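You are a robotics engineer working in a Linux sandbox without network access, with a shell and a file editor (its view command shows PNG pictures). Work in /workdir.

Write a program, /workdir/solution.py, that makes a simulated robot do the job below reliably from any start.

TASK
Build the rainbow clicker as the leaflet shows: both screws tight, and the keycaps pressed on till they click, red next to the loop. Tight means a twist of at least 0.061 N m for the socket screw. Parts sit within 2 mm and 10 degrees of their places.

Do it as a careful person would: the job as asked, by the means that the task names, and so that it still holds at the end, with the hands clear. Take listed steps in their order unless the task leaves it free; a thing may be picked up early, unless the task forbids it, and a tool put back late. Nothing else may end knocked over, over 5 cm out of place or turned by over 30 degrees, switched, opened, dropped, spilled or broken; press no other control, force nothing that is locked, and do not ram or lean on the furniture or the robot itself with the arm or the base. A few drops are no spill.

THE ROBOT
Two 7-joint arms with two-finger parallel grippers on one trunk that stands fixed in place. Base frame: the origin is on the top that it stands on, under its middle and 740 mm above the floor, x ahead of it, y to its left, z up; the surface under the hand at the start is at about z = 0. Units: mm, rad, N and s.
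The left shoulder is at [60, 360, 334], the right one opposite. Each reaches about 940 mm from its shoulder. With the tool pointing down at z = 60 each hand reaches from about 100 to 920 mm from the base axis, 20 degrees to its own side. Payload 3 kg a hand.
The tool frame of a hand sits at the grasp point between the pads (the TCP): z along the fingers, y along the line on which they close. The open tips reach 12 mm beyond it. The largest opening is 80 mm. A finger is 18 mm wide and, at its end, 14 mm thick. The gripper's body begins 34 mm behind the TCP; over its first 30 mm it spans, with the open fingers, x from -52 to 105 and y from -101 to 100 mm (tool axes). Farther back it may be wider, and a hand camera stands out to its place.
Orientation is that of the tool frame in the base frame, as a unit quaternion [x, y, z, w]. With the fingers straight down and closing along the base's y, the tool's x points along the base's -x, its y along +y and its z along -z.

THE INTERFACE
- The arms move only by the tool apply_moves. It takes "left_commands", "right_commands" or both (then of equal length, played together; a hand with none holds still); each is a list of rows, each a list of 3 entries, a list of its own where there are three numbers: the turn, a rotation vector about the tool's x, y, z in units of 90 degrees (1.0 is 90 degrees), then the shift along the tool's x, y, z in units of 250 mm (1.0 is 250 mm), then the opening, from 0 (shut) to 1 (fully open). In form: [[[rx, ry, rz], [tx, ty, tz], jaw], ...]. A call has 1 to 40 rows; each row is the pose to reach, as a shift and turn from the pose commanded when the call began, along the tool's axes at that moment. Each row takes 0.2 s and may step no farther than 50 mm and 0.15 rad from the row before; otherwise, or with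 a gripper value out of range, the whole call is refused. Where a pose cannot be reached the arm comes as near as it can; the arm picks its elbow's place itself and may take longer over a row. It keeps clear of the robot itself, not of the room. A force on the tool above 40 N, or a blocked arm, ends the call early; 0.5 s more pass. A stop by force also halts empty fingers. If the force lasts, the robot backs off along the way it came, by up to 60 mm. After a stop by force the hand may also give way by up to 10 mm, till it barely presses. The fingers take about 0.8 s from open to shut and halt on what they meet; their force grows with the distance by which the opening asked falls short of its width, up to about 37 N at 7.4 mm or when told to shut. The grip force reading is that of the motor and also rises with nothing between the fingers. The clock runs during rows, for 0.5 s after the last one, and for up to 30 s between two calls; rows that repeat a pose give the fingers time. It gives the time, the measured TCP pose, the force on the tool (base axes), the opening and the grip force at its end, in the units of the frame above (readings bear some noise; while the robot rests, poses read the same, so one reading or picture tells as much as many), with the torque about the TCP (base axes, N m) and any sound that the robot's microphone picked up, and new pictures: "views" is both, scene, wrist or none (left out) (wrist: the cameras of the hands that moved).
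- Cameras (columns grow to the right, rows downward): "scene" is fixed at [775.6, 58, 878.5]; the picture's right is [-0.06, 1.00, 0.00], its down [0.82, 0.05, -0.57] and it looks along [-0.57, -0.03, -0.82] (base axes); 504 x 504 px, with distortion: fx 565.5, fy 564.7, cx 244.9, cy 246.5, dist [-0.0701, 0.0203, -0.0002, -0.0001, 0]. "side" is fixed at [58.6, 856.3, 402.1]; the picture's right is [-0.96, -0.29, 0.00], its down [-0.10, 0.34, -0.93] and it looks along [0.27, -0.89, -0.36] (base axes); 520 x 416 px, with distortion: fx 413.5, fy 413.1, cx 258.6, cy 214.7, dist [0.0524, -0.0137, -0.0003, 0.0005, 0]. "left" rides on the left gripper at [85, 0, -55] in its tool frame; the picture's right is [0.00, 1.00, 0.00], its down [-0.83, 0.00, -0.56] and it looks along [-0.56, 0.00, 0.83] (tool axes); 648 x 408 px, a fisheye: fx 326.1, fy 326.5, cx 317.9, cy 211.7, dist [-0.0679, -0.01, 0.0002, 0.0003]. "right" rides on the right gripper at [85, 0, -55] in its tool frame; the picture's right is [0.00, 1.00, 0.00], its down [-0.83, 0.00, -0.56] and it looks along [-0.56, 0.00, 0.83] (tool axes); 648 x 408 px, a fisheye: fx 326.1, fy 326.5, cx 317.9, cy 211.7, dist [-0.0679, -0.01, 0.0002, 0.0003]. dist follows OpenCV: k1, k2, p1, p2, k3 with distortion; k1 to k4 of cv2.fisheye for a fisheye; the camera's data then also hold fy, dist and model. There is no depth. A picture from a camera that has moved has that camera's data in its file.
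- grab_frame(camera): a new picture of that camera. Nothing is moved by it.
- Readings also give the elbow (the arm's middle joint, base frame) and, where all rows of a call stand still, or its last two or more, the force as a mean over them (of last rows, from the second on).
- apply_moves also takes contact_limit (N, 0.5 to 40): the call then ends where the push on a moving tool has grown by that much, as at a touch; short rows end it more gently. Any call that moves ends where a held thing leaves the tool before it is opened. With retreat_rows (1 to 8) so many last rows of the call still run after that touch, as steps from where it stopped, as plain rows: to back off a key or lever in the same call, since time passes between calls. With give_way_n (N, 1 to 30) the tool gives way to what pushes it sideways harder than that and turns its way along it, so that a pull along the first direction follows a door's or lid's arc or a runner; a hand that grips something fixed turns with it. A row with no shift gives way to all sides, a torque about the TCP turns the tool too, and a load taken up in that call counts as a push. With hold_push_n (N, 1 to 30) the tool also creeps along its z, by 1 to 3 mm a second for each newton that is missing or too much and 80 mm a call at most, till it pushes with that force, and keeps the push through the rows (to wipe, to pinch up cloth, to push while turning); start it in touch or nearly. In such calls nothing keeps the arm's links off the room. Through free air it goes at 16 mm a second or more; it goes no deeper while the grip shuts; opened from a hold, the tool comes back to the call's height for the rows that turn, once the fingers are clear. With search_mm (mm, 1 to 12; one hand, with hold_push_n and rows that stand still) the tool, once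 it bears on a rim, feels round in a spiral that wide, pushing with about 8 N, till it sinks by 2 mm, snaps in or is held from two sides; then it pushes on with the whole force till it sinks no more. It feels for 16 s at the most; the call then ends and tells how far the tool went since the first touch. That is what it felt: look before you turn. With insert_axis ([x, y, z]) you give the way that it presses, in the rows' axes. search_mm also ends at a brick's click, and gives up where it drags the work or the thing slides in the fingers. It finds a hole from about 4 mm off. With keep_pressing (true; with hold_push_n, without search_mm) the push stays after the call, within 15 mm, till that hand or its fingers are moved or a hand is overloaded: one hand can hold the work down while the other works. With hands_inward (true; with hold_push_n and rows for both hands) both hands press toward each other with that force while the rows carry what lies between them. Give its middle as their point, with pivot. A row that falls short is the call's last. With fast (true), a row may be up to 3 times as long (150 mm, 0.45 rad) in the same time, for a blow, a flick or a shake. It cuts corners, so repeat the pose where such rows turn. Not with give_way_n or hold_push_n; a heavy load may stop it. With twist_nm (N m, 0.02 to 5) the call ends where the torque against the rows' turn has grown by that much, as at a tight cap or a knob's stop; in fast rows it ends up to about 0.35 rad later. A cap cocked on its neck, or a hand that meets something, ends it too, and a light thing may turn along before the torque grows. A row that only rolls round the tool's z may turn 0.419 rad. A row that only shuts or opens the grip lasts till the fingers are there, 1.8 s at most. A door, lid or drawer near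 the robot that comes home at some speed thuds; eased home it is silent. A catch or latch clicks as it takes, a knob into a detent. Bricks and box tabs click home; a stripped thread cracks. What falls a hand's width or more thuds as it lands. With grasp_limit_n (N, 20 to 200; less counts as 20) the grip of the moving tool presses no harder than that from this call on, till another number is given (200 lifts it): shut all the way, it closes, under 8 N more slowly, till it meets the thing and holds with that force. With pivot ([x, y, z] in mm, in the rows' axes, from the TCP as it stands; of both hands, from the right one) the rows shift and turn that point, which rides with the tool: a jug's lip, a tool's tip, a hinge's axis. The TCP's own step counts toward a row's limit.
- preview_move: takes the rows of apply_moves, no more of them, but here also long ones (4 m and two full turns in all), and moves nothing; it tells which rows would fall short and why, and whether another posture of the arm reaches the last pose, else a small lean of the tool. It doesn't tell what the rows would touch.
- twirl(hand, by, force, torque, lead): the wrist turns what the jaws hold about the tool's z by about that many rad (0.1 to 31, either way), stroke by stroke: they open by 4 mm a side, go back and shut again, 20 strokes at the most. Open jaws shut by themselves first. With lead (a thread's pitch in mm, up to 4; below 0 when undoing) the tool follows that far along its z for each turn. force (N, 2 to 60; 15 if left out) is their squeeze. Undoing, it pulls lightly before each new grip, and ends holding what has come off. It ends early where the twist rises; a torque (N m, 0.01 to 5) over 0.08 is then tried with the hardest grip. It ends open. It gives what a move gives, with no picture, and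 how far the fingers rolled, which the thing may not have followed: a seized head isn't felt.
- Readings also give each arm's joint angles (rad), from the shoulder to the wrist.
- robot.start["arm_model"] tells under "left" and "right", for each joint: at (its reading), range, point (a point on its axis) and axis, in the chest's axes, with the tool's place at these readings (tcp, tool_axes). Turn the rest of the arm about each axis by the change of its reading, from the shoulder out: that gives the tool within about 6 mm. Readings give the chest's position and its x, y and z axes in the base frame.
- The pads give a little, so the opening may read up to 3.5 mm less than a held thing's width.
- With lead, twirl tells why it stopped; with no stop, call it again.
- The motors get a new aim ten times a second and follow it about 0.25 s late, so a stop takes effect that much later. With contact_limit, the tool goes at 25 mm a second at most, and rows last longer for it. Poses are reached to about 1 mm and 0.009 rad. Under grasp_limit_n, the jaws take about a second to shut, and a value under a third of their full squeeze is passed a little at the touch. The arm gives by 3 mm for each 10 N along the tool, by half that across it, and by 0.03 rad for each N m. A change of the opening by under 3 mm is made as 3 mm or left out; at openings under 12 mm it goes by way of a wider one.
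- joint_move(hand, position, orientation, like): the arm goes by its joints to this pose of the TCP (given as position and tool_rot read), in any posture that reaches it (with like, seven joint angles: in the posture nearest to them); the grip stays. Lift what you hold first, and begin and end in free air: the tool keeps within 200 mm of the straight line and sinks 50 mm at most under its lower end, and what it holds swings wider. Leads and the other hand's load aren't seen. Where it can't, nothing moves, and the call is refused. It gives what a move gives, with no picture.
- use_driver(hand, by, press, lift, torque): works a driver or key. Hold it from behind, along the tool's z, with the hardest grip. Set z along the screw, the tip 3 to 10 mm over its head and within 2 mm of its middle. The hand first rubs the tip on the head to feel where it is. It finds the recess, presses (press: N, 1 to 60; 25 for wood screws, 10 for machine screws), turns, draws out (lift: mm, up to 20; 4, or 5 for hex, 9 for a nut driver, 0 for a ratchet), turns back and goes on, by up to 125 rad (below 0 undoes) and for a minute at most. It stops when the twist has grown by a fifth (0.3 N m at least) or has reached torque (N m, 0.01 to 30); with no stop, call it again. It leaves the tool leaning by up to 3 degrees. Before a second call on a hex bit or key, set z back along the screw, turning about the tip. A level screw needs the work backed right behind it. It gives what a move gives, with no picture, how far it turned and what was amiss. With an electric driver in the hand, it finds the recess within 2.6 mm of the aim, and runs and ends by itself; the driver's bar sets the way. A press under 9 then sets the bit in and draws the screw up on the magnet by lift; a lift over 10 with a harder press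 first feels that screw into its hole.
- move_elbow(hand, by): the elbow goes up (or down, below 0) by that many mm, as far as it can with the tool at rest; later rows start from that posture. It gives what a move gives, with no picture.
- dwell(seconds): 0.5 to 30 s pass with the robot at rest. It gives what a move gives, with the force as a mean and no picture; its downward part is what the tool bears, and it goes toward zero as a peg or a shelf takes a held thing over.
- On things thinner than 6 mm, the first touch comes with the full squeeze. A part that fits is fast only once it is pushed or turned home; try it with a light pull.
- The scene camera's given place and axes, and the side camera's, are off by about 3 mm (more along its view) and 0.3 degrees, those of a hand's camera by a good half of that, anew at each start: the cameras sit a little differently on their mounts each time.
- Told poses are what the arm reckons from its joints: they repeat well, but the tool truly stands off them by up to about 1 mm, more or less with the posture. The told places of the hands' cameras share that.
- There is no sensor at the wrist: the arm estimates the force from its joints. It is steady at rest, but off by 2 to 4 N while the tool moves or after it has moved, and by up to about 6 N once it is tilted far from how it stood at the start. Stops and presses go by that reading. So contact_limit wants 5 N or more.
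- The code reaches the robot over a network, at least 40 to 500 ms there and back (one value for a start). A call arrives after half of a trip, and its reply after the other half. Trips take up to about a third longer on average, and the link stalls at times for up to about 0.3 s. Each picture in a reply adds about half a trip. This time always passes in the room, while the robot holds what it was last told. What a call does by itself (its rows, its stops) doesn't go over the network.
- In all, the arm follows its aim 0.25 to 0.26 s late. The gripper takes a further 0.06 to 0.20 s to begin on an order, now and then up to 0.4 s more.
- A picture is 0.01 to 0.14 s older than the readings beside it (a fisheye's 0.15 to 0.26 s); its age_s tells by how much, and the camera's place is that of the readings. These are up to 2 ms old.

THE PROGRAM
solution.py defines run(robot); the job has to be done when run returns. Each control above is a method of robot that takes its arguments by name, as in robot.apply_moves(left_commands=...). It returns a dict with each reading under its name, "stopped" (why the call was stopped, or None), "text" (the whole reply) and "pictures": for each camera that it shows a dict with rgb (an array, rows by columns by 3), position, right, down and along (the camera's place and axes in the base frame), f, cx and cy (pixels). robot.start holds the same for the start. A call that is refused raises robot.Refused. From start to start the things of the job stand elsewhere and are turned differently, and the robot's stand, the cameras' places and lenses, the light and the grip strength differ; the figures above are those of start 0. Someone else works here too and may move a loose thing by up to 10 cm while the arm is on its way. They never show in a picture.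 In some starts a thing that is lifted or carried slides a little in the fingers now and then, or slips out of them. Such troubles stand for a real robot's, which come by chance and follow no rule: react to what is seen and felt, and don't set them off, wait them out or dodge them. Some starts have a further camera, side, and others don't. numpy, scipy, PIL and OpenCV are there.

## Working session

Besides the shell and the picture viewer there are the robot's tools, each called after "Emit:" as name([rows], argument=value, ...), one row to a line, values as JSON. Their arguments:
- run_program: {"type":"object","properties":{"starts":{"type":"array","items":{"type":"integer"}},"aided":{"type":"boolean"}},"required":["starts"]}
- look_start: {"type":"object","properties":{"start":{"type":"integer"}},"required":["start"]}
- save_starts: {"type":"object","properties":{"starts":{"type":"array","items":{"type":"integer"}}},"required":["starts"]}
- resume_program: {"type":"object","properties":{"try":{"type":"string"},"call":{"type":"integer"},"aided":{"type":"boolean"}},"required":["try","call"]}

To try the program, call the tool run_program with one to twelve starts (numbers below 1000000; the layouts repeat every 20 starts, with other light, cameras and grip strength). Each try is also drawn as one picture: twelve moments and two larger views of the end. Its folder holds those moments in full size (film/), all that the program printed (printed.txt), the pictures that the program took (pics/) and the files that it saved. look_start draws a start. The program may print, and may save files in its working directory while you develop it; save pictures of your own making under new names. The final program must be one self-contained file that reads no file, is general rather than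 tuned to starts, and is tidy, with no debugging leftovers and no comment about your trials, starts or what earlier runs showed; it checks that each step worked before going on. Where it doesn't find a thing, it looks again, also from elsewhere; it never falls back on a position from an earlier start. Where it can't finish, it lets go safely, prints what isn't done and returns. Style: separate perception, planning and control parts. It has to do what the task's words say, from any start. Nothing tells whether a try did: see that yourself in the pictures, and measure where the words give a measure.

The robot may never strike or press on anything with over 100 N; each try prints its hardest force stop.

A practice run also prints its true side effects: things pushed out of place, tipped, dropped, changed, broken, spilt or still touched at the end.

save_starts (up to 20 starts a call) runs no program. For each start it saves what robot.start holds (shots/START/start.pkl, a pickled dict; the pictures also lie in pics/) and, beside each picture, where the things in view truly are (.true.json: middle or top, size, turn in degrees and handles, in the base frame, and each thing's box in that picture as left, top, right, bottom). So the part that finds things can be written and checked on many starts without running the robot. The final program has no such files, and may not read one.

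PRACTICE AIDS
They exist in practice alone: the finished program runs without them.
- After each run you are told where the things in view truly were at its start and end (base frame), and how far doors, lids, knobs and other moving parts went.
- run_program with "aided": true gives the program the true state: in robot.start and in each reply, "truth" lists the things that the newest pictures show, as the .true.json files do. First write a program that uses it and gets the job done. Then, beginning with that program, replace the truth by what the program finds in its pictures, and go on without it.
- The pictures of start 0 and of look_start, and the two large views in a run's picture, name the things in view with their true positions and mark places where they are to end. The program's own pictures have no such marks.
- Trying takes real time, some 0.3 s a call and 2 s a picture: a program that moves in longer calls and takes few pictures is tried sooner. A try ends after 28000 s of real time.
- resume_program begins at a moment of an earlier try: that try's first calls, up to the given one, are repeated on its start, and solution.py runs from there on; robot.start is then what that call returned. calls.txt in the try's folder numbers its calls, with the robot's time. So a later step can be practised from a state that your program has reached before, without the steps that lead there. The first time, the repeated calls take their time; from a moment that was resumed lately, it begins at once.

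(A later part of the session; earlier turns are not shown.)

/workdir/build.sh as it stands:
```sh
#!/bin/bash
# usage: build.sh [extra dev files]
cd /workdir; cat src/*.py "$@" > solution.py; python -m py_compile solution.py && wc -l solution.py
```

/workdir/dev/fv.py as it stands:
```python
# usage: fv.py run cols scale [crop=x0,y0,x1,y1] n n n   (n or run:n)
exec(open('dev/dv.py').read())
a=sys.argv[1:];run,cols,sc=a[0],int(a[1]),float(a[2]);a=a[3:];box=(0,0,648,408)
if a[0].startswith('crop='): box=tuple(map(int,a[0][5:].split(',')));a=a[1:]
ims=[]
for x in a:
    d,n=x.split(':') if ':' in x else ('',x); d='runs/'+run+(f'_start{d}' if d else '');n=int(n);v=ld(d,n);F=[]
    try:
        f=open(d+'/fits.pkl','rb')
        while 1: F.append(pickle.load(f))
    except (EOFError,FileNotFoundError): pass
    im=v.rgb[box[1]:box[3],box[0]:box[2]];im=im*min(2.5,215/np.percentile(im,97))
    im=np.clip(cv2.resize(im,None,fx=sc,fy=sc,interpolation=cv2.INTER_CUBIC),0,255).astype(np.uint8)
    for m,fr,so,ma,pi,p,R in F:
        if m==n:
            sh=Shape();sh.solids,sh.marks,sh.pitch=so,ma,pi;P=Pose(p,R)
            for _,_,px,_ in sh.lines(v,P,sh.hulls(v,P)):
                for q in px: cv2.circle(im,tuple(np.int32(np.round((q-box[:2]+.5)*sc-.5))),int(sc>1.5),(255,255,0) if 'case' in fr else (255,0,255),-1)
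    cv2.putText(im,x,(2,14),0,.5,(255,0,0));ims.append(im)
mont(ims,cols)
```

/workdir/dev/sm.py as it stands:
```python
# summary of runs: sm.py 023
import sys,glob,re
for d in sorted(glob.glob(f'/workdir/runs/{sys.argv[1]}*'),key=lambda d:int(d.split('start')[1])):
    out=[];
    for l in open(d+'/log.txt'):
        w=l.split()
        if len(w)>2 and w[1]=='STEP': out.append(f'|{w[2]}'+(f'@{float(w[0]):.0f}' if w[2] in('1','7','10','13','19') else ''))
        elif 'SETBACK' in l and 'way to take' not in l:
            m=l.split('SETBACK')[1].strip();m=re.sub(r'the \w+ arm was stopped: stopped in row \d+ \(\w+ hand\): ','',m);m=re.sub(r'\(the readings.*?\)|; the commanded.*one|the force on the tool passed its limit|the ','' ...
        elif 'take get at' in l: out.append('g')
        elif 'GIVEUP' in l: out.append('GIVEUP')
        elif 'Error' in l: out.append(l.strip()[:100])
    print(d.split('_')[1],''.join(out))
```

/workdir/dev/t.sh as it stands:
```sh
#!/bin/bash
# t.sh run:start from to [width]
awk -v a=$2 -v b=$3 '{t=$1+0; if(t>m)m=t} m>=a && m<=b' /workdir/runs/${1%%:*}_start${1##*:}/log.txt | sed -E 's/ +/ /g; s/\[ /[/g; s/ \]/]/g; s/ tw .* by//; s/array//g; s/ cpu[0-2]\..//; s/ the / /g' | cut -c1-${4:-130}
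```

```bash
cd /workdir && ./build.sh dev/hooks.py && python -c "import solution" && rm -rf /tmp/src_052 && cp -r src /tmp/src_052
```

```text
2963 solution.py
```

Emit:
run_program(starts=[112,142,143,146,148,150,153,154,155,157,158,159], aided=true)

```text
start 112: the program ran to its end; ended at 2594 s after 1375 calls; force stops 0; side effects: none; picture: runs/052_start112/film.png
truly, at the start (base frame, mm): key switch middle [240.0, 358.0, 13.0], turned -2.0 degrees; key switch middle [182.0, 366.0, 13.0], turned -105.0 degrees; key switch middle [150.0, 413.0, 13.0], turned 152.0 degrees; key switch middle [405.0, 286.0, 5.0], turned 9.0 degrees; key switch middle [318.0, 16.0, 13.0], turned 34.0 degrees; key switch middle [254.0, 458.0, 5.0], turned -143.0 degrees; top plate middle [300.0, 151.0, 15.0], turned -88.0 degrees; keycap middle [282.0, -50.0, 10.0], turned -78.0 degrees; keycap middle [212.0, -110.0, 10.0], turned 163.0 degrees; keycap middle [280.0, -5.0, 10.0], turned -85.0 degrees; keycap middle [157.0, -30.0, 10.0], turned -6.0 degrees; keycap middle [292.0, -104.0, 10.0], turned -22.0 degrees; keycap middle [141.0, -113.0, 2.0], turned 33.0 degrees; socket screw middle [405.0, 337.0, -1.0], turned 148.0 degrees; socket screw middle [353.0, 243.0, 7.0], turned -41.0 degrees; clicker leaflet middle [545.0, 227.0, 128.0], turned -86.0 degrees
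truly, at the end (base frame, mm): key switch middle [250.0, 136.0, 24.0], turned 0.0 degrees; key switch middle [250.0, 188.0, 24.0], turned 180.0 degrees; key switch middle [250.0, 84.0, 24.0], turned 180.0 degrees; key switch middle [250.0, 214.0, 24.0], turned -90.0 degrees; key switch middle [250.0, 162.0, 24.0], turned 0.0 degrees; key switch middle [250.0, 110.0, 24.0], turned 90.0 degrees; top plate middle [250.0, 149.0, 24.0], turned -90.0 degrees; keycap middle [250.0, 214.0, 36.0], turned 180.0 degrees; keycap middle [250.0, 188.0, 36.0], turned 180.0 degrees; keycap middle [250.0, 162.0, 36.0], turned 0.0 degrees; keycap middle [250.0, 136.0, 36.0], turned 0.0 degrees; keycap middle [250.0, 110.0, 36.0], turned -91.0 degrees; keycap middle [250.0, 84.0, 36.0], turned -91.0 degrees; socket screw middle [439.0, 394.0, -1.0], turned 47.0 degrees; socket screw middle [250.0, 243.0, 23.0], turned -59.0 degrees; yellow t-shirt middle [377.0, 596.0, 25.0], its own corners (two of the hem, then the upper outer ends) [[395.0, 525.0, -3.0], [388.0, 575.0, -3.0], [481.0, 634.0, -4.0], [314.0, 534.0, -4.0]], the middle of its top edge [396.0, 676.0, -3.0], 20% lying open
GIVEUP 9
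GIVEUP 11
The clicker is built.

start 142: the program ran to its end; ended at 2168 s after 1201 calls; force stops 0; side effects: none; picture: runs/052_start142/film.png
truly, at the start (base frame, mm): key switch middle [175.0, 190.0, 1.0], turned -114.0 degrees; key switch middle [304.0, 190.0, 1.0], turned 92.0 degrees; key switch middle [191.0, 51.0, 9.0], turned -11.0 degrees; key switch middle [388.0, 66.0, 9.0], turned -24.0 degrees; key switch middle [383.0, -74.0, 9.0], turned 68.0 degrees; key switch middle [49.0, 98.0, 1.0], turned 150.0 degrees; top plate middle [342.0, -128.0, 11.0], turned -85.0 degrees; keycap middle [362.0, -315.0, 6.0], turned -133.0 degrees; keycap middle [196.0, -377.0, -2.0], turned -39.0 degrees; keycap middle [346.0, -275.0, 6.0], turned -158.0 degrees; keycap middle [275.0, -289.0, 6.0], turned -103.0 degrees; keycap middle [356.0, -404.0, 3.0], turned 6.0 degrees; keycap middle [214.0, -314.0, 6.0], turned -115.0 degrees; socket screw middle [439.0, 76.0, -5.0], turned 56.0 degrees; socket screw middle [410.0, 27.0, 2.0], turned -146.0 degrees; hex screwdriver middle [406.0, -359.0, 52.0], turned -85.0 degrees
truly, at the end (base frame, mm): key switch middle [256.0, -199.0, 20.0], turned -176.0 degrees; key switch middle [252.0, -147.0, 20.0], turned 94.0 degrees; key switch middle [250.0, -121.0, 20.0], turned -86.0 degrees; key switch middle [246.0, -69.0, 20.0], turned -86.0 degrees; key switch middle [248.0, -95.0, 20.0], turned 4.0 degrees; key switch middle [254.0, -173.0, 20.0], turned 94.0 degrees; top plate middle [251.0, -134.0, 19.0], turned -86.0 degrees; keycap middle [246.0, -69.0, 32.0], turned -176.0 degrees; keycap middle [248.0, -95.0, 32.0], turned -86.0 degrees; keycap middle [250.0, -121.0, 32.0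], turned -177.0 degrees; keycap middle [252.0, -147.0, 32.0], turned -176.0 degrees; keycap middle [254.0, -173.0, 32.0], turned -86.0 degrees; keycap middle [256.0, -199.0, 32.0], turned -86.0 degrees; socket screw middle [258.0, -228.0, 19.0], turned -116.0 degrees; socket screw middle [244.0, -40.0, 19.0], turned 147.0 degrees; hex screwdriver middle [402.0, -358.0, 52.0], turned -86.0 degrees
The clicker is built.

start 143: the program ran to its end; ended at 1566 s after 1060 calls; force stops 0; side effects: none; picture: runs/052_start143/film.png
truly, at the start (base frame, mm): key switch middle [270.0, 170.0, 16.0], turned 34.0 degrees; key switch middle [237.0, 123.0, 16.0], turned -41.0 degrees; key switch middle [166.0, 235.0, 8.0], turned 146.0 degrees; key switch middle [444.0, -240.0, 16.0], turned -31.0 degrees; key switch middle [341.0, 130.0, 16.0], turned -85.0 degrees; key switch middle [198.0, 56.0, 8.0], turned -11.0 degrees; top plate middle [374.0, -89.0, 19.0], turned -84.0 degrees; keycap middle [369.0, -290.0, 13.0], turned -74.0 degrees; keycap middle [292.0, -372.0, 12.0], turned -139.0 degrees; keycap middle [364.0, -246.0, 13.0], turned -81.0 degrees; keycap middle [302.0, -224.0, 13.0], turned -88.0 degrees; keycap middle [397.0, -348.0, 13.0], turned -55.0 degrees; keycap middle [239.0, -326.0, 11.0], turned 82.0 degrees; socket screw middle [457.0, 137.0, 2.0], turned 136.0 degrees; socket screw middle [417.0, 27.0, 10.0], turned -107.0 degrees; clicker leaflet middle [623.0, -152.0, 131.0], turned -81.0 degrees
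truly, at the end (base frame, mm): key switch middle [279.0, -34.0, 27.0], turned 96.0 degrees; key switch middle [290.0, -137.0, 27.0], turned -84.0 degrees; key switch middle [292.0, -163.0, 27.0], turned 96.0 degrees; key switch middle [287.0, -111.0, 27.0], turned 5.0 degrees; key switch middle [282.0, -60.0, 27.0], turned 6.0 degrees; key switch middle [285.0, -86.0, 27.0], turned -84.0 degrees; top plate middle [286.0, -98.0, 27.0], turned -84.0 degrees; keycap middle [279.0, -34.0, 40.0], turned -84.0 degrees; keycap middle [282.0, -60.0, 40.0], turned -84.0 degrees; keycap middle [285.0, -86.0, 40.0], turned -174.0 degrees; keycap middle [287.0, -111.0, 40.0], turned -175.0 degrees; keycap middle [290.0, -137.0, 40.0], turned 5.0 degrees; keycap middle [292.0, -163.0, 40.0], turned 5.0 degrees; socket screw middle [295.0, -192.0, 27.0], turned -86.0 degrees; socket screw middle [276.0, -5.0, 27.0], turned -162.0 degrees; hex screwdriver middle [443.0, -320.0, 59.0], turned -85.0 degrees
The clicker is built.

start 146: the program ran to its end; ended at 1579 s after 935 calls; force stops 0; side effects: none; picture: runs/052_start146/film.png
truly, at the start (base frame, mm): key switch middle [178.0, 142.0, 13.0], turned 112.0 degrees; key switch middle [73.0, 182.0, 5.0], turned -125.0 degrees; key switch middle [279.0, 334.0, 5.0], turned 46.0 degrees; key switch middle [369.0, -47.0, 13.0], turned 149.0 degrees; key switch middle [381.0, -140.0, 5.0], turned 124.0 degrees; key switch middle [264.0, 263.0, 5.0], turned -68.0 degrees; top plate middle [287.0, -25.0, 16.0], turned -97.0 degrees; keycap middle [239.0, -221.0, 10.0], turned -87.0 degrees; keycap middle [141.0, -257.0, 10.0], turned 52.0 degrees; keycap middle [245.0, -177.0, 10.0], turned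 -94.0 degrees; keycap middle [89.0, -155.0, 2.0], turned -74.0 degrees; keycap middle [234.0, -266.0, 10.0], turned -80.0 degrees; keycap middle [185.0, -215.0, 10.0], turned -108.0 degrees; socket screw middle [341.0, 152.0, 7.0], turned -76.0 degrees; socket screw middle [356.0, 77.0, 7.0], turned -52.0 degrees; clicker leaflet middle [554.0, 14.0, 128.0], turned -95.0 degrees
truly, at the end (base frame, mm): key switch middle [207.0, 50.0, 24.0], turned 173.0 degrees; key switch middle [201.0, -2.0, 24.0], turned -97.0 degrees; key switch middle [192.0, -79.0, 24.0], turned 83.0 degrees; key switch middle [204.0, 24.0, 24.0], turned 83.0 degrees; key switch middle [198.0, -28.0, 24.0], turned 173.0 degrees; key switch middle [195.0, -53.0, 24.0], turned -7.0 degrees; top plate middle [200.0, -15.0, 24.0], turned -97.0 degrees; keycap middle [207.0, 50.0, 37.0], turned -97.0 degrees; keycap middle [204.0, 24.0, 37.0], turned 83.0 degrees; keycap middle [201.0, -2.0, 37.0], turned 174.0 degrees; keycap middle [198.0, -28.0, 37.0], turned 173.0 degrees; keycap middle [195.0, -53.0, 37.0], turned 173.0 degrees; keycap middle [192.0, -79.0, 37.0], turned -97.0 degrees; socket screw middle [210.0, 79.0, 24.0], turned -100.0 degrees; socket screw middle [189.0, -108.0, 24.0], turned -82.0 degrees; folded yellow t-shirt middle [352.0, -478.0, 35.0], turned -95.0 degrees
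The clicker is built.

start 148: the program ran to its end; ended at 1621 s after 1059 calls; force stops 0; side effects: none; picture: runs/052_start148/film.png
truly, at the start (base frame, mm): key switch middle [233.0, 154.0, 15.0], turned -14.0 degrees; key switch middle [234.0, 373.0, 7.0], turned 122.0 degrees; key switch middle [254.0, 261.0, 15.0], turned 86.0 degrees; key switch middle [442.0, -34.0, 15.0], turned -94.0 degrees; key switch middle [423.0, 106.0, 15.0], turned 152.0 degrees; key switch middle [271.0, 213.0, 15.0], turned 87.0 degrees; top plate middle [360.0, 49.0, 18.0], turned -93.0 degrees; keycap middle [325.0, -129.0, 12.0], turned 141.0 degrees; keycap middle [189.0, -209.0, 9.0], turned -94.0 degrees; keycap middle [341.0, -91.0, 12.0], turned 87.0 degrees; keycap middle [253.0, -79.0, 12.0], turned -23.0 degrees; keycap middle [342.0, -208.0, 12.0], turned -36.0 degrees; keycap middle [194.0, -125.0, 10.0], turned 168.0 degrees; socket screw middle [530.0, 253.0, 1.0], turned 73.0 degrees; socket screw middle [483.0, 228.0, 1.0], turned -120.0 degrees; hex screwdriver middle [392.0, -189.0, 58.0], turned -93.0 degrees
truly, at the end (base frame, mm): key switch middle [272.0, 41.0, 26.0], turned -93.0 degrees; key switch middle [271.0, 15.0, 26.0], turned 177.0 degrees; key switch middle [275.0, 93.0, 26.0], turned 177.0 degrees; key switch middle [269.0, -11.0, 26.0], turned 176.0 degrees; key switch middle [277.0, 119.0, 26.0], turned 87.0 degrees; key switch middle [274.0, 67.0, 26.0], turned 177.0 degrees; top plate middle [273.0, 55.0, 26.0], turned -93.0 degrees; keycap middle [277.0, 119.0, 39.0], turned 87.0 degrees; keycap middle [275.0, 93.0, 39.0], turned -4.0 degrees; keycap middle [274.0, 67.0, 39.0], turned 177.0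 degrees; keycap middle [272.0, 41.0, 39.0], turned -4.0 degrees; keycap middle [271.0, 15.0, 39.0], turned -3.0 degrees; keycap middle [269.0, -11.0, 39.0], turned 176.0 degrees; socket screw middle [268.0, -40.0, 26.0], turned -111.0 degrees; socket screw middle [278.0, 148.0, 26.0], turned 77.0 degrees; yellow t-shirt middle [483.0, 479.0, 31.0], its own corners (two of the hem, then the upper outer ends) [[486.0, 414.0, -1.0], [484.0, 462.0, -1.0], [585.0, 507.0, -1.0], [408.0, 429.0, -1.0]], the middle of its top edge [501.0, 557.0, -1.0], 19% lying open
The clicker is built.

start 150: the program ran to its end; ended at 3435 s after 2480 calls; force stops 4, the hardest at 41 N; side effects: none; picture: runs/052_start150/film.png
truly, at the start (base frame, mm): key switch middle [166.0, 164.0, 12.0], turned 50.0 degrees; key switch middle [169.0, 309.0, 9.0], turned -73.0 degrees; key switch middle [196.0, 362.0, 9.0], turned -121.0 degrees; key switch middle [438.0, 31.0, 9.0], turned 154.0 degrees; key switch middle [433.0, 114.0, 9.0], turned 127.0 degrees; key switch middle [149.0, 259.0, 6.0], turned -135.0 degrees; top plate middle [336.0, 38.0, 20.0], turned -86.0 degrees; keycap middle [324.0, -164.0, 14.0], turned -76.0 degrees; keycap middle [248.0, -230.0, 14.0], turned -76.0 degrees; keycap middle [321.0, -119.0, 14.0], turned -83.0 degrees; keycap middle [222.0, -152.0, 14.0], turned -74.0 degrees; keycap middle [336.0, -238.0, 12.0], turned -160.0 degrees; keycap middle [132.0, -121.0, 6.0], turned -162.0 degrees; socket screw middle [327.0, 257.0, 11.0], turned 167.0 degrees; socket screw middle [423.0, 177.0, 6.0], turned 10.0 degrees; clicker leaflet middle [563.0, 112.0, 132.0], turned -88.0 degrees
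truly, at the end (base frame, mm): key switch middle [244.0, 93.0, 28.0], turned 94.0 degrees; key switch middle [248.0, 41.0, 28.0], turned -176.0 degrees; key switch middle [245.0, 67.0, 28.0], turned -86.0 degrees; key switch middle [333.0, 64.0, 17.0], turned 109.0 degrees; key switch middle [251.0, -11.0, 28.0], turned -176.0 degrees; key switch middle [249.0, 15.0, 28.0], turned -86.0 degrees; top plate middle [248.0, 28.0, 28.0], turned -86.0 degrees; keycap middle [244.0, 93.0, 41.0], turned -86.0 degrees; keycap middle [245.0, 67.0, 41.0], turned 4.0 degrees; keycap middle [248.0, 41.0, 41.0], turned 93.0 degrees; keycap middle [249.0, 15.0, 41.0], turned -86.0 degrees; keycap middle [251.0, -11.0, 41.0], turned 94.0 degrees; keycap middle [252.0, -37.0, 37.0], turned -176.0 degrees; socket screw middle [242.0, 122.0, 27.0], turned -53.0 degrees; socket screw middle [255.0, -66.0, 27.0], turned 159.0 degrees; yellow t-shirt middle [405.0, 480.0, 33.0], its own corners (two of the hem, then the upper outer ends) [[415.0, 416.0, 1.0], [408.0, 463.0, 1.0], [502.0, 521.0, 1.0], [336.0, 422.0, 1.0]], the middle of its top edge [412.0, 560.0, 1.0], 19% lying open
GIVEUP 6
GIVEUP 18
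The clicker is built.

start 153: the program ran to its end; ended at 3632 s after 2090 calls; force stops 0; side effects: none; picture: runs/052_start153/film.png
truly, at the start (base frame, mm): key switch middle [254.0, 100.0, 7.0], turned -122.0 degrees; key switch middle [283.0, 136.0, 7.0], turned 168.0 degrees; key switch middle [68.0, -97.0, 7.0], turned 9.0 degrees; key switch middle [389.0, -191.0, 15.0], turned -88.0 degrees; key switch middle [422.0, -253.0, 15.0], turned -126.0 degrees; key switch middle [104.0, 112.0, 7.0], turned 23.0 degrees; top plate middle [334.0, -187.0, 17.0], turned -89.0 degrees; keycap middle [310.0, -387.0, 12.0], turned -79.0 degrees; keycap middle [177.0, -413.0, 9.0], turned -103.0 degrees; keycap middle [310.0, -342.0, 12.0], turned -86.0 degrees; keycap middle [221.0, -332.0, 12.0], turned -23.0 degrees; keycap middle [311.0, -432.0, 12.0], turned -72.0 degrees; keycap middle [270.0, -387.0, 12.0], turned 110.0 degrees; socket screw middle [450.0, -6.0, 1.0], turned -40.0 degrees; socket screw middle [410.0, -94.0, 9.0], turned -110.0 degrees; hex screwdriver middle [381.0, -421.0, 58.0], turned -89.0 degrees
truly, at the end (base frame, mm): key switch middle [288.0, -150.0, 26.0], turned -92.0 degrees; key switch middle [286.0, -202.0, 26.0], turned 178.0 degrees; key switch middle [287.0, -176.0, 26.0], turned -2.0 degrees; key switch middle [289.0, -124.0, 26.0], turned 178.0 degrees; key switch middle [285.0, -228.0, 26.0], turned -2.0 degrees; key switch middle [284.0, -254.0, 26.0], turned 88.0 degrees; top plate middle [287.0, -190.0, 26.0], turned -92.0 degrees; keycap middle [289.0, -124.0, 38.0], turned 178.0 degrees; keycap middle [288.0, -150.0, 38.0], turned -92.0 degrees; keycap middle [287.0, -176.0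, 38.0], turned 178.0 degrees; keycap middle [286.0, -202.0, 38.0], turned -2.0 degrees; keycap middle [285.0, -228.0, 38.0], turned 178.0 degrees; keycap middle [284.0, -254.0, 38.0], turned 88.0 degrees; socket screw middle [290.0, -95.0, 25.0], turned 24.0 degrees; socket screw middle [283.0, -283.0, 25.0], turned -104.0 degrees; hex screwdriver middle [417.0, -529.0, 37.0], turned 59.0 degrees
GIVEUP 19
The clicker is built.

start 154: the program ran to its end; ended at 1602 s after 1009 calls; force stops 0; side effects: none; picture: runs/052_start154/film.png
truly, at the start (base frame, mm): key switch middle [75.0, 91.0, 7.0], turned -127.0 degrees; key switch middle [134.0, 157.0, 15.0], turned 112.0 degrees; key switch middle [126.0, 208.0, 15.0], turned -117.0 degrees; key switch middle [334.0, 87.0, 15.0], turned 177.0 degrees; key switch middle [380.0, 138.0, 7.0], turned 170.0 degrees; key switch middle [112.0, 107.0, 7.0], turned -3.0 degrees; top plate middle [281.0, -21.0, 18.0], turned -87.0 degrees; keycap middle [266.0, -222.0, 12.0], turned -77.0 degrees; keycap middle [211.0, -298.0, 11.0], turned -32.0 degrees; keycap middle [264.0, -177.0, 12.0], turned -84.0 degrees; keycap middle [127.0, -177.0, 8.0], turned -161.0 degrees; keycap middle [268.0, -267.0, 12.0], turned -70.0 degrees; keycap middle [211.0, -225.0, 12.0], turned -98.0 degrees; socket screw middle [281.0, 154.0, 9.0], turned -61.0 degrees; socket screw middle [386.0, 78.0, 1.0], turned -178.0 degrees; hex screwdriver middle [338.0, -253.0, 58.0], turned -87.0 degrees
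truly, at the end (base frame, mm): key switch middle [194.0, -37.0, 26.0], turned -87.0 degrees; key switch middle [195.0, -62.0, 26.0], turned -177.0 degrees; key switch middle [197.0, -89.0, 26.0], turned -177.0 degrees; key switch middle [192.0, 15.0, 26.0], turned 93.0 degrees; key switch middle [193.0, -11.0, 26.0], turned 93.0 degrees; key switch middle [190.0, 41.0, 26.0], turned 3.0 degrees; top plate middle [194.0, -24.0, 26.0], turned -87.0 degrees; keycap middle [190.0, 41.0, 39.0], turned -88.0 degrees; keycap middle [192.0, 15.0, 39.0], turned -87.0 degrees; keycap middle [193.0, -11.0, 39.0], turned -177.0 degrees; keycap middle [194.0, -37.0, 39.0], turned -177.0 degrees; keycap middle [195.0, -62.0, 39.0], turned 93.0 degrees; keycap middle [197.0, -89.0, 39.0], turned -177.0 degrees; socket screw middle [189.0, 70.0, 25.0], turned -155.0 degrees; socket screw middle [198.0, -118.0, 25.0], turned -51.0 degrees; folded yellow t-shirt middle [419.0, -456.0, 37.0], turned -86.0 degrees
The clicker is built.

start 155: the program ran to its end; ended at 1834 s after 992 calls; force stops 0; side effects: none; picture: runs/052_start155/film.png
truly, at the start (base frame, mm): key switch middle [291.0, 308.0, 5.0], turned 35.0 degrees; key switch middle [222.0, 155.0, 13.0], turned -122.0 degrees; key switch middle [129.0, 213.0, 5.0], turned -174.0 degrees; key switch middle [319.0, 224.0, 13.0], turned 130.0 degrees; key switch middle [431.0, 43.0, 13.0], turned -82.0 degrees; key switch middle [233.0, 212.0, 13.0], turned -67.0 degrees; top plate middle [352.0, 1.0, 15.0], turned -91.0 degrees; keycap middle [325.0, -199.0, 10.0], turned -81.0 degrees; keycap middle [233.0, -242.0, 10.0], turned 176.0 degrees; keycap middle [325.0, -154.0, 10.0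], turned -88.0 degrees; keycap middle [255.0, -128.0, 10.0], turned 179.0 degrees; keycap middle [383.0, -285.0, 2.0], turned 90.0 degrees; keycap middle [206.0, -202.0, 10.0], turned 71.0 degrees; socket screw middle [377.0, 190.0, 6.0], turned -64.0 degrees; socket screw middle [462.0, 136.0, -2.0], turned 63.0 degrees; hex screwdriver middle [394.0, -235.0, 56.0], turned -91.0 degrees
truly, at the end (base frame, mm): key switch middle [261.0, -39.0, 24.0], turned 90.0 degrees; key switch middle [261.0, 39.0, 24.0], turned 0.0 degrees; key switch middle [261.0, -65.0, 24.0], turned 180.0 degrees; key switch middle [261.0, 13.0, 24.0], turned -90.0 degrees; key switch middle [261.0, 65.0, 24.0], turned 0.0 degrees; key switch middle [261.0, -13.0, 24.0], turned 0.0 degrees; top plate middle [261.0, 0.0, 23.0], turned -90.0 degrees; keycap middle [261.0, 65.0, 36.0], turned 180.0 degrees; keycap middle [261.0, 39.0, 36.0], turned 89.0 degrees; keycap middle [261.0, 13.0, 36.0], turned 180.0 degrees; keycap middle [261.0, -13.0, 36.0], turned 0.0 degrees; keycap middle [261.0, -39.0, 36.0], turned 90.0 degrees; keycap middle [261.0, -65.0, 36.0], turned 90.0 degrees; socket screw middle [261.0, 94.0, 23.0], turned 172.0 degrees; socket screw middle [261.0, -94.0, 23.0], turned 146.0 degrees; folded yellow t-shirt middle [464.0, -442.0, 34.0], turned -89.0 degrees
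The clicker is built.

start 157: the program ran to its end; ended at 1690 s after 1075 calls; force stops 0; side effects: none; picture: runs/052_start157/film.png
truly, at the start (base frame, mm): key switch middle [170.0, 222.0, 9.0], turned 9.0 degrees; key switch middle [184.0, 317.0, 9.0], turned -25.0 degrees; key switch middle [284.0, 243.0, 17.0], turned -101.0 degrees; key switch middle [438.0, 154.0, 9.0], turned 37.0 degrees; key switch middle [419.0, 277.0, 17.0], turned 32.0 degrees; key switch middle [289.0, 354.0, 9.0], turned 92.0 degrees; top plate middle [341.0, 43.0, 19.0], turned -87.0 degrees; keycap middle [325.0, -158.0, 14.0], turned -77.0 degrees; keycap middle [139.0, -85.0, 6.0], turned 86.0 degrees; keycap middle [323.0, -113.0, 14.0], turned -84.0 degrees; keycap middle [155.0, -135.0, 6.0], turned -109.0 degrees; keycap middle [327.0, -203.0, 14.0], turned -70.0 degrees; keycap middle [270.0, -160.0, 14.0], turned -98.0 degrees; socket screw middle [413.0, 240.0, 10.0], turned -176.0 degrees; socket screw middle [346.0, 170.0, 10.0], turned -46.0 degrees; hex screwdriver middle [396.0, -189.0, 60.0], turned -87.0 degrees
truly, at the end (base frame, mm): key switch middle [254.0, 0.0, 28.0], turned 2.0 degrees; key switch middle [251.0, 52.0, 28.0], turned -178.0 degrees; key switch middle [250.0, 78.0, 28.0], turned -177.0 degrees; key switch middle [255.0, -26.0, 28.0], turned 93.0 degrees; key switch middle [249.0, 104.0, 28.0], turned 92.0 degrees; key switch middle [253.0, 26.0, 28.0], turned 93.0 degrees; top plate middle [252.0, 39.0, 27.0], turned -88.0 degrees; keycap middle [249.0, 104.0, 40.0], turned -88.0 degrees; keycap middle [250.0, 78.0, 40.0], turned -87.0 degrees; keycap middle [251.0, 52.0, 40.0], turned 2.0 degrees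; keycap middle [253.0, 26.0, 40.0], turned -87.0 degrees; keycap middle [254.0, 0.0, 40.0], turned 1.0 degrees; keycap middle [255.0, -26.0, 40.0], turned -178.0 degrees; socket screw middle [248.0, 133.0, 27.0], turned -93.0 degrees; socket screw middle [256.0, -55.0, 27.0], turned 122.0 degrees; yellow t-shirt middle [419.0, 484.0, 32.0], its own corners (two of the hem, then the upper outer ends) [[429.0, 419.0, 0.0], [422.0, 467.0, 0.0], [517.0, 523.0, 0.0], [349.0, 427.0, 0.0]], the middle of its top edge [429.0, 563.0, 1.0], 19% lying open
The clicker is built.

start 158: the program ran to its end; ended at 2118 s after 1385 calls; force stops 0; side effects: none; picture: runs/052_start158/film.png
truly, at the start (base frame, mm): key switch middle [245.0, 196.0, 3.0], turned -68.0 degrees; key switch middle [-5.0, 74.0, 3.0], turned -16.0 degrees; key switch middle [124.0, 54.0, 11.0], turned -67.0 degrees; key switch middle [342.0, 13.0, 11.0], turned 62.0 degrees; key switch middle [371.0, -189.0, 11.0], turned 135.0 degrees; key switch middle [91.0, 219.0, 3.0], turned 56.0 degrees; top plate middle [290.0, -109.0, 13.0], turned -83.0 degrees; keycap middle [288.0, -310.0, 8.0], turned -73.0 degrees; keycap middle [180.0, -358.0, 8.0], turned -57.0 degrees; keycap middle [283.0, -266.0, 8.0], turned -80.0 degrees; keycap middle [153.0, -288.0, 5.0], turned -83.0 degrees; keycap middle [293.0, -355.0, 8.0], turned -66.0 degrees; keycap middle [234.0, -317.0, 8.0], turned -94.0 degrees; socket screw middle [350.0, 95.0, 5.0], turned -59.0 degrees; socket screw middle [276.0, 47.0, 5.0], turned -163.0 degrees; folded yellow t-shirt middle [456.0, -534.0, 32.0], turned -82.0 degrees
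truly, at the end (base frame, mm): key switch middle [219.0, -77.0, 22.0], turned 7.0 degrees; key switch middle [222.0, -103.0, 22.0], turned 7.0 degrees; key switch middle [216.0, -51.0, 22.0], turned 7.0 degrees; key switch middle [225.0, -128.0, 22.0], turned -83.0 degrees; key switch middle [229.0, -154.0, 22.0], turned 7.0 degrees; top plate middle [224.0, -115.0, 22.0], turned -83.0 degrees; keycap middle [216.0, -51.0, 34.0], turned -82.0 degrees; keycap middle [219.0, -77.0, 34.0], turned -83.0 degrees; keycap middle [222.0, -103.0, 34.0], turned -173.0 degrees; keycap middle [225.0, -128.0, 34.0], turned 6.0 degrees; keycap middle [229.0, -154.0, 34.0], turned 7.0 degrees; keycap middle [232.0, -180.0, 34.0], turned -83.0 degrees; socket screw middle [236.0, -209.0, 21.0], turned -36.0 degrees; socket screw middle [212.0, -22.0, 21.0], turned -55.0 degrees; folded yellow t-shirt middle [456.0, -534.0, 32.0], turned -82.0 degrees; hex screwdriver middle [388.0, -332.0, 54.0], turned -83.0 degrees
The clicker is built.

start 159: the program ran to its end; ended at 1505 s after 976 calls; force stops 0; side effects: none; picture: runs/052_start159/film.png
truly, at the start (base frame, mm): key switch middle [167.0, 113.0, 2.0], turned -107.0 degrees; key switch middle [284.0, 184.0, 10.0], turned -11.0 degrees; key switch middle [232.0, 304.0, 2.0], turned -139.0 degrees; key switch middle [431.0, -46.0, 2.0], turned 166.0 degrees; key switch middle [375.0, -10.0, 10.0], turned -19.0 degrees; key switch middle [173.0, 203.0, 2.0], turned -6.0 degrees; top plate middle [326.0, 12.0, 12.0], turned -95.0 degrees; keycap middle [307.0, -186.0, 7.0], turned -119.0 degrees; keycap middle [214.0, -269.0, -1.0], turned 127.0 degrees; keycap middle [289.0, -141.0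, 7.0], turned -92.0 degrees; keycap middle [157.0, -119.0, 4.0], turned 138.0 degrees; keycap middle [285.0, -262.0, 4.0], turned 0.0 degrees; keycap middle [230.0, -181.0, 7.0], turned -106.0 degrees; socket screw middle [439.0, 230.0, 0.0], turned 24.0 degrees; socket screw middle [432.0, 72.0, -4.0], turned 150.0 degrees; clicker leaflet middle [587.0, 22.0, 125.0], turned -92.0 degrees
truly, at the end (base frame, mm): key switch middle [238.0, 32.0, 21.0], turned 175.0 degrees; key switch middle [236.0, 6.0, 21.0], turned -95.0 degrees; key switch middle [241.0, 58.0, 21.0], turned 175.0 degrees; key switch middle [232.0, -45.0, 21.0], turned 85.0 degrees; key switch middle [243.0, 84.0, 21.0], turned -95.0 degrees; key switch middle [234.0, -20.0, 21.0], turned -95.0 degrees; top plate middle [238.0, 19.0, 20.0], turned -95.0 degrees; keycap middle [243.0, 84.0, 33.0], turned -5.0 degrees; keycap middle [241.0, 58.0, 33.0], turned 175.0 degrees; keycap middle [238.0, 32.0, 33.0], turned 175.0 degrees; keycap middle [236.0, 6.0, 33.0], turned 175.0 degrees; keycap middle [234.0, -20.0, 33.0], turned 85.0 degrees; keycap middle [232.0, -45.0, 33.0], turned 175.0 degrees; socket screw middle [229.0, -74.0, 20.0], turned -31.0 degrees; socket screw middle [245.0, 113.0, 20.0], turned -120.0 degrees; folded yellow t-shirt middle [406.0, -438.0, 31.0], turned -93.0 degrees
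The clicker is built.
```

```bash
cd /workdir; python dev/sm.py 052 | cut -c1-620; for s in 112 142 143 146 148 150 153 154 155 157 158 159; do grep -h "screw_lean \[[0-9]*, " runs/052_start$s/log.txt | sed 's/  */ /g; s/.*\] \[/[/; s/TRUE.*\(t[0-9]*\)$/\1/' | tr '\n' ' '; done
```

```text
start112 |0|0gg|1@434g|2|3|4|5|6[left arm was stopped: stopped (left hand): held thing left tool v81]g[switch is no longer where it was v102]g+|7@1203|8g|9[found no way to get at screw v147]+++[cannot get at screw v147]++++++++++++++++++++++++++++++GIVEUP|10@1998|11GIVEUPValueError: not enough values to unpack (expected 1, got 0)|12|13@2287|14|15|16|17|18|19@2574|20
start142 |0|0|1@121|2|3|4|5g|6|7@514|8gg|9g|10@881|11|12|13@1351|14g|15|16|17g[right arm was stopped: stopped (right hand): held thing left tool v129]ggg|18g|19@2142|20
start143 |0|0|1@94|2|3|4|5|6|7@416|8g|9g|10@641|11|12|13@1025|14g|15|16g|17g|18g|19@1543|20
start146 |0|0|1@106|2|3|4|5|6|7@486|8|9g|10@710|11|12|13@1093|14g|15|16|17g|18|19@1558|20
start148 |0|0|1@94|2|3|4|5|6|7@407|8g|9g|10@705|11|12|13@1155|14g|15|16|17g|18g|19@1610|20
start150 |0|0|1@97g|2g|3g|4gg|5gg|6[cannot find switch v143]+GIVEUP|7@1534[fingers do not get down to top plate v271]|8|9g|10@1794|11|12|13@2164|14|15[yellow keycap has slid in fingers v325]|16|17g|18[purple keycap does not click v351]+++++++++++++GIVEUP|19@3408|20
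start153 |0|0g|1@421|2[left arm fell short v53][found no way to bring switch to its place v53]|3|4|5g|6|7@949|8g|9g|10@1255[screw does not turn v117][key misses screw v119]|11|12[found no way to reach holder v133]g[screwdriver does not go in v139]|13@2219|14g|15|16|17g|18|19@2718[cannot find screwdriver v271]GIVEUP|20
start154 |0|0|1@99|2|3[found no way to park v29][left arm cannot get out of way v29]|4|5|6|7@444|8|9g|10@626|11|12|13@984|14g|15|16[found no way to park v109][left arm cannot get out of way v109]++++g|17g|18|19@1583|20
start155 |0|0|1@122|2[right arm fell short v25]|3[arm was blocked (arm near robot's body) v30]|4|5|6|7@539|8g|9g|10@820|11|12|13@1228|14|15|16[case is not where it was v112]|17g[held thing left tool v124]+|18|19@1809|20
start157 |0|0|1@100|2|3g|4|5|6|7@480|8g[held thing left tool v60]g+g|9gg|10@1002|11|12|13@1361|14|15|16|17|18|19@1665|20
start158 |0|0|1@195|2|3|4g[held thing left tool v49]|5g|6g|7@741|8|9g|10@959|11[screw does not turn v111]|12|13@1417|14g[held thing left tool v127]gg|15|16g|17g|18|19@2100|20
start159 |0|0|1@95|2|3|4|5|6|7@392|8g|9g|10@651|11|12|13@992|14g|15|16g|17g[blue keycap is no longer where it was v123]|18|19@1481|20
[-0.49 -0.11 0. ] t0 [ 0.43 -0.8 -0. ] t0 [-1.46 0.53 -0. ] t0 [-0. -0.03 -0. ] t0 [-0.52 -0.83 0. ] t0 [-0.15 0.23 0. ] t0 [0.45 0.63 0. ] t0 [-0.07 -1.41 0. ] t13 [ 0.75 -1.34 -0. ] t0 [-0.09 -0.12 0. ] t0 [-0.08 0.75 -0. ] t0 [-0.97 0.96 0. ] t0 [-0.49 0.35 0. ] t0 [-0.56 0.65 -0. ] t0 [-0.74 0.38 0. ] t0 [-0.06 0.34 0. ] t0 [0.92 1.24 0. ] t0 [-0.57 1.49 -0. ] t0 [-0.54 1.23 -0. ] t0 [ 0.99 -0.05 0. ] t0 [ 0.32 -0.24 0. ] t0 [ 0.12 -0.26 -0. ] t0 [-0.02 0.38 -0. ] t0 [ 0.39 2.94 -0. ] t0 [ 0.44 1.06 -0. ] t0 
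```

```bash
cd /workdir && grep -E "fit screw|get at the screw|lay the screw|push the mat" runs/052_start112/log.txt | grep -v SETBACK | sed 's/  */ /g' | cut -c1-140 | head -12; echo; grep -E "STEP [56]|fit switch|lay the sw" runs/052_start150/log.txt | sed 's/  */ /g' | cut -c1-130 | awk '/STEP 5/{f=1} f' | head -22; echo; dev/t.sh 052:153 1950 2220 150 | grep -v "spin\|take see" | tail -32
```

```text
 242.2 take push the mat right c-42 [160.44 166.19 9.46] y-88.3 t180.0 [ 0.8 0.6 0.6 2.2 -0.8 0.5 0.4] cpu1.0
 365.9 take push the mat right c-42 [179.18 167.6 9.46] y-89.9 t180.0 [ 0.6 0.7 0.7 2.2 -0.8 0.6 0.4] cpu0.5
1288.3 fit screw [117, 118, 119] [403.09 239.37 5.92] y-166.3 t80.0 s0.50 True TRUE [-1. 0.6 -0.4] y-43.0 t80
1308.5 take get at the screw left c128 [386.14 235.25 18.13] y-166.3 t165.0 [ 0.5 0.2 -0.1 2.7 0.4 0.5 0.2] cpu0.1
1333.5 take lay the screw down left c17 [321.44 41.28 18.38] y-30.0 t165.0 [ 1.4 0.4 -0.7 2.6 -1.3 -0.2 -1.6] cpu1.3
1359.2 fit screw [124, 125, 126] [306.03 50.51 5.92] y-30.6 t80.0 s0.46 True TRUE [-0.1 0.7 -0.4] y92.0 t80
1416.8 fit screw [132, 133, 134] [349.15 190.6 5.92] y16.5 t80.0 s0.25 True TRUE [-107.1 49. 20.6] y-10.0 t0
1425.1 fit screw [132, 133, 134, 135] [347.95 196.44 5.92] y0.3 t80.0 s0.22 True TRUE [-106.2 45.5 20.6] y-10.0 t0
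1510.8 fit screw [145, 146, 147] [429.98 394.76 -2.07] y-8.0 t80.0 s0.46 True TRUE [-0.2 0.4 -0.4] y48.0 t80
1661.4 fit screw [154, 155, 156] [236.88 255.23 20.46] y173.0 t180.0 s0.16 True TRUE [ 13.1 -13.2 15.9] y-10.0 t0
1668.1 fit screw [154, 155, 156, 157] [243.95 266.53 5.92] y-122.2 t80.0 s0.15 True TRUE [ 10.5 -17.5 20.6] y-10.0 t0
1684.6 fit screw [158, 159, 160] [141.47 261.65 -2.07] y5.3 t80.0 s0.03 True TRUE [100.3 -20.4 28.6] y-10.0 t0

 514.3 STEP 5 build_in switch real 521
 542.2 take lay the switch down right c15 [ 405.06 -104.89 21.33] y-120.0 t180.0 [ 0.4 0.3 0.2 2.6 -0.3 0.2 -0.2] cpu4.1
 563.6 fit switch [64, 65] [432.77 114.1 -0.03] y37.8 t0.0 s0.68 True TRUE [ 0.2 -0.1 -0.3] y127.0 t0
 591.9 take lay the switch down left c13 [389.74 135. 21.01] y180.0 t180.0 [-0. 0.3 0.5 2.7 -0.6 0.2 1.1] cpu4.1
 604.8 fit switch [67, 68] [390.04 134.09 7.97] y29.8 t0.0 s0.69 True TRUE [-0. -0.1 -0.3] y119.0 t0
 630.2 STEP 6 build_in switch real 651
 669.8 fit switch [76, 77] [ 527.42 -303.26 8.76] y-77.1 t100.0 s-0.09 True TRUE [-16.4 74.3 95.9] y-158.0 t15
 692.2 fit switch [80, 81] [151.81 429.47 11.78] y-93.8 t123.0 s0.13 True TRUE [ 89.7 -340.3 21.3] y94.0 t0
 765.5 fit switch [98, 99] [ 550.66 -287.07 8.76] y173.6 t100.0 s0.01 True TRUE [-27.8 30.1 53.9] y-8.0 t3
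 931.4 fit switch [136, 137] [150.76 430.62 11.78] y-81.2 t123.0 s0.05 True TRUE [ 92.4 -341.3 21.3] y94.0 t0
 974.8 fit switch [144, 145] [ 74.8 262.51 9.55] y177.3 t43.6 s0.01 False TRUE [ 169.9 -171.3 11.7] y94.0 t0
1228.0 fit switch [204, 205] [ 85.15 446.72 8.76] y36.9 t100.0 s0.10 True TRUE [ 164.2 -344.2 20.9] y94.0 t0
1280.1 fit switch [214, 215] [ 82.44 -267.97 9.69] y-67.9 t59.5 s0.26 False TRUE [93. 14.8 47.6] y-165.0 t60
1284.8 fit switch [214, 215, 216] [ 72.34 -268.53 4.19] y-73.9 t38.6 s0.08 False TRUE [-36.5 105. 70.5] y-131.0 t45

2123.2 STOP right force on tool changed by as much as was asked None [1.3 3.1 3.7] 25.8
2123.2 press 25.37 went 0.0 to 119.6 [1.3 3.1 3.7] 25.8
2131.9 press 6.27 went 6.0 to 119.5 [2.6 3.5 7.7] 25.8
2133.5 STOP right force on tool changed by as much as was asked None [3.1 4.3 3.5] 25.8
2133.5 press 25.27 went 0.0 to 119.5 [3.1 4.3 3.5] 25.8
2134.6 SETBACK screwdriver does not go in v139
2135.8 grip 25.8 [3. 3.4 1.6] 27.0
2138.6 take reach holder right c-7 [411.66 -425.77 91.33] y-92.1 t109.9 [1. 0.2 -0.7 2.6 -1.1 1.2 -0.4]
2139.6 fit_driver v140 (([0.16, 0.52, 0.]), ([0.3, -0.1, 0.]), 'TRUE [-0.2 2.8 -0.2] y-62.0 t6')
2139.6 stow v140 d [0.58 -0.14 -0.] [0. -0. 0.8] ag0.25 es0.87 
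2143.8 press 5.88 went 5.8 to 119.8 [2.5 2.2 4.5] 25.8
2145.4 STOP right force on tool changed by as much as was asked None [2. 2.5 4.7] 25.8
2145.4 press 25.08 went 0.3 to 119.5 [2. 2.5 4.7] 25.8
2150.5 press 5.38 went 5.0 to 120.1 [2.5 2.6 3.9] 25.8
2152.1 STOP right force on tool changed by as much as was asked None [2.1 3.4 5.8] 25.8
2152.1 press 25.38 went 0.9 to 119.2 [2.1 3.4 5.8] 25.8
2160.7 press 5.18 went 5.3 to 119.6 [3.5 2.9 3.] 25.6
2162.4 STOP right force on tool changed by as much as was asked None [3.8 2.3 3.9] 25.8
2162.4 press 24.88 went 0.4 to 119.2 [3.8 2.3 3.9] 25.8
2170.7 press 5.48 went 5.7 to 119.5 [2.4 2.4 3.] 25.6
2172.4 STOP right force on tool changed by as much as was asked None [2.2 1.2 4.7] 25.8
2172.4 press 24.78 went 0.4 to 119.1 [2.2 1.2 4.7] 25.8
2177.7 press 5.78 went 5.5 to 120.0 [3.3 1.5 2.] 25.6
2179.3 STOP right force on tool changed by as much as was asked None [2.4 2.3 3.1] 25.8
2179.3 press 25.28 went 0.8 to 119.2 [2.4 2.3 3.1] 25.8
2187.9 press 5.58 went 6.1 to 119.2 [1.5 2.5 2.7] 25.6
2189.6 STOP right force on tool changed by as much as was asked None [1.3 1.1 2.9] 25.6
2189.6 press 24.48 went 0.1 to 119.1 [1.3 1.1 2.9] 25.6
2197.3 press 5.38 went 5.6 to 119.5 [1.4 1.6 2.9] 25.6
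2200.7 press 24.78 went 24.6 to 94.9 [1.2 5.5 3.5] 25.6
2204.4 press 12 went 10.2 to 84.7 [1.8 5. 8.6] 25.6
2218.7 STEP 13 fit_cap red keycap real 2269
```

```bash
cd /workdir && grep -E "fit_driver|fit screwdriver|SETBACK|take (reach|get|lay|take).*(driver|holder)|stow|tip " runs/052_start153/log.txt | awk '$1>1250' | sed 's/  */ /g; s/array//g' | cut -c1-150 | head -30; grep -E "STEP [1-6]|fit switch|take (the|get|lay).*sw" runs/052_start150/log.txt | awk '$1>380 && $1<640' | sed 's/  */ /g' | cut -c1-110; grep " kit " runs/052_start150/log.txt | cut -c150-; python dev/fv.py 052 2 1.0 150:72 112:146 153:139 153:186
```

```text
1268.8 take take the screwdriver right c5 [ 414.52 -429.22 90.53] y-151.6 t177.4 [-0.8 -0.2 0.6 2.8 0.2 0.5 -0.9] cpu0.1
1290.2 fit_driver v116 (([0., 0., 0.]), ([0., 0., 0.]), 'TRUE [ 0.3 0.8 -0.1] y60.0 t1')
1301.2 tip [ 0.51 -0. 85.29] -> [ 1.13 -0. 85.09]
1484.1 SETBACK the screw does not turn v117
1492.7 fit_driver v118 (([0., 0., 0.]), ([0., 0., 0.]), 'TRUE [0.7 0.3 3.2] y90.0 t1')
1506.0 tip [ 1.13 -0. 85.09] -> [ 0.33 0.2 81.59]
1523.3 SETBACK the key misses the screw v119
1532.3 take reach the holder right c-9 [ 412.08 -427.81 87.19] y-152.0 t179.8 [ 0.4 -0.2 -0.6 2.8 -0.3 0.5 -0.5] cpu0.0
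1533.3 fit_driver v120 (([-0.88, 0.1 , -0. ]), ([ 0.6, 0.2, -0. ]), 'TRUE [ 0.4 0.1 -0.9] y-92.0 t0')
1533.3 stow v120 d [-0. 0.37 -0. ] [0. 0. 1.8] ag-0.00 es0.82 
1579.0 take take the screwdriver right c5 [ 410.92 -428.07 90.6 ] y146.5 t180.0 [-0.3 -0.1 0.1 2.9 0. 0.4 0.4] cpu0.1
1605.4 fit_driver v126 (([0., 0., 0.]), ([0., 0., 0.]), 'TRUE [-0.6 -0.2 -0.3] y165.0 t0')
1616.4 tip [-0.07 -0. 85.4 ] -> [-0.07 0.2 84.9 ]
1713.8 take reach the holder right c-9 [ 411.56 -428.06 90.5 ] y148.0 t179.9 [ 0.1 -0.2 -0.3 2.9 -0.2 0.5 0.5] cpu0.0
1714.9 fit_driver v128 (([0., 0., 0.]), ([0., 0., 0.]), 'TRUE [ 0.2 -0.2 -0.1] y-92.0 t1')
1714.9 stow v128 d [-0.24 -0.16 -0. ] [ 0. 0. -1.8] ag0.38 es0.63 
1750.7 take take the screwdriver left c94 [ 408.34 -427.05 90.55] y88.0 t159.9 [ 0.9 1.3 0.5 0.8 -0.5 0.9 -0.3] cpu0.1
1771.6 fit_driver v132 (([0., 0., 0.]), ([0., 0., 0.]), 'TRUE [-0.2 -0.4 -0. ] y-45.0 t1')
1782.9 tip [29.73 0. 79.78] -> [28.37 0.7 79.61]
1952.3 SETBACK found no way to reach the holder v133
1966.6 take lay the screwdriver down left c166 [199.22 187.53 37.57] y120.0 t136.0 [ 1. 0.2 -0.1 2.8 -0.1 1. -0. ] cpu10.9
2011.0 fit screwdriver [136, 137] [150.09 260.4 9.39] y115.1 t90.0 s0.41 True TRUE [ 0.1 1.5 -0.4] y26.0 t90
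2018.1 take get at the screwdriver right c223 [191.81 186.17 12.09] y-60.7 t165.0 [ 1.2 0.5 0.1 2.2 0.5 0.2 -1.3] cpu0.0
2033.4 take reach the holder right c1 [ 411.66 -425.76 90.87] y-92.0 t105.0 [ 1.1 0.3 -0.8 2.6 -1. 1.3 -0.4] cpu0.0
2034.4 fit_driver v139 (([ 7.19, 0. , -0. ]), ([-0. , -4.8, 0. ]), 'TRUE [ 1.3 2.4 -0.6] y-62.0 t1')
2034.4 stow v139 d [-4.53 -1.57 0. ] [ 0. -0. -3.5] ag-0.08 es1.00 
2134.6 SETBACK the screwdriver does not go in v139
2138.6 take reach the holder right c-7 [ 411.66 -425.77 91.33] y-92.1 t109.9 [ 1. 0.2 -0.7 2.6 -1.1 1.2 -0.4] cpu0.0
2139.6 fit_driver v140 (([0.16, 0.52, 0. ]), ([ 0.3, -0.1, 0. ]), 'TRUE [-0.2 2.8 -0.2] y-62.0 t6')
2139.6 stow v140 d [ 0.58 -0.14 -0. ] [ 0. -0. 0.8] ag0.25 es0.87 
 380.4 STEP 4 build_in switch real 391
 394.0 SETBACK found no way to take the switch v47
 401.7 take get at the switch left c403 [151.78 257.03 18.6 ] y150.5 t132.0 [-0.3 0.3 0.8 2.9 -0.2 0.9 0.3] cp
 422.8 take lay the switch down left c273 [389.32 60.39 30.26] y150.0 t150.0 [-0. 0.6 0.7 2.2 -0.3 1.1 0.4] cp
 435.1 fit switch [49, 50] [401.86 52.52 16.76] y-36.8 t100.0 s0.53 True TRUE [-0.5 -0. -0.1] y-126.0 t100
 435.1 SETBACK found no way to take the switch v50
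 442.2 fit switch [51, 52] [437.75 30.54 -0.03] y65.1 t0.0 s0.72 True TRUE [ 0.3 0.5 -0.3] y154.0 t0
 442.2 SETBACK found no way to take the switch v52
 458.4 take get at the switch right c164 [394.97 57.47 23.41] y158.2 t151.0 [-1.1 -0.9 2.2 2.3 0.4 0.3 1.2] cp
 478.4 take lay the switch down right c67 [154.21 7.3 16.15] y-120.0 t136.0 [-1.2 -0.6 2.5 2.2 0.5 1.3 -0.2] c
 490.0 fit switch [54, 55] [154.71 2.64 -0.03] y62.4 t0.0 s0.60 True TRUE [ 0.3 0.4 -0.3] y-27.0 t0
 495.9 take take the switch right c0 [154.71 2.64 19.37] y-27.6 t180.0 [ 0.7 0.3 0.4 2.7 -0.7 0.2 -0.8] cpu0.1
 514.3 STEP 5 build_in switch real 521
 521.0 SETBACK found no way to take the switch v60
 529.2 take get at the switch right c144 [437.5 30.26 12.52] y-176.7 t180.0 [ 0.7 0.5 0. 2.2 -0.1 0.4 0.8] cpu
 542.2 take lay the switch down right c15 [ 405.06 -104.89 21.33] y-120.0 t180.0 [ 0.4 0.3 0.2 2.6 -0.3 0.2 -0
 563.6 fit switch [64, 65] [432.77 114.1 -0.03] y37.8 t0.0 s0.68 True TRUE [ 0.2 -0.1 -0.3] y127.0 t0
 563.6 SETBACK found no way to take the switch v65
 579.7 take get at the switch left c144 [432.77 114.1 12.52] y-172.2 t180.0 [ 0. 0.4 0.5 2.5 -0.6 0.3 1.2] cpu
 591.9 take lay the switch down left c13 [389.74 135. 21.01] y180.0 t180.0 [-0. 0.3 0.5 2.7 -0.6 0.2 1.1] cpu4
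 604.8 fit switch [67, 68] [390.04 134.09 7.97] y29.8 t0.0 s0.69 True TRUE [-0. -0.1 -0.3] y119.0 t0
 607.1 take take the switch left c0 [390.04 134.09 27.37] y29.8 t180.0 [-0.6 0.5 1. 2.6 -1.1 0.5 -1.2] cpu0.1
 630.2 STEP 6 build_in switch real 651
blu[ 336. -240.]0.83 pur[ 130. -122.]0.81 swi[164. 164.]0.53 swi[196. 360.]0.50 swi[170. 308.]0.39 swi[432. 114.]0.38 swi[438.  30.]0.38 swi[ 402. -172.]0.37 swi[146. 428.]0.35 swi[152. 258.]0.31 scr[328. 252.]0.89 scr[420. 178.]0.71 scr[246. 312.]0.65 scr[332. 322.]0.56
```

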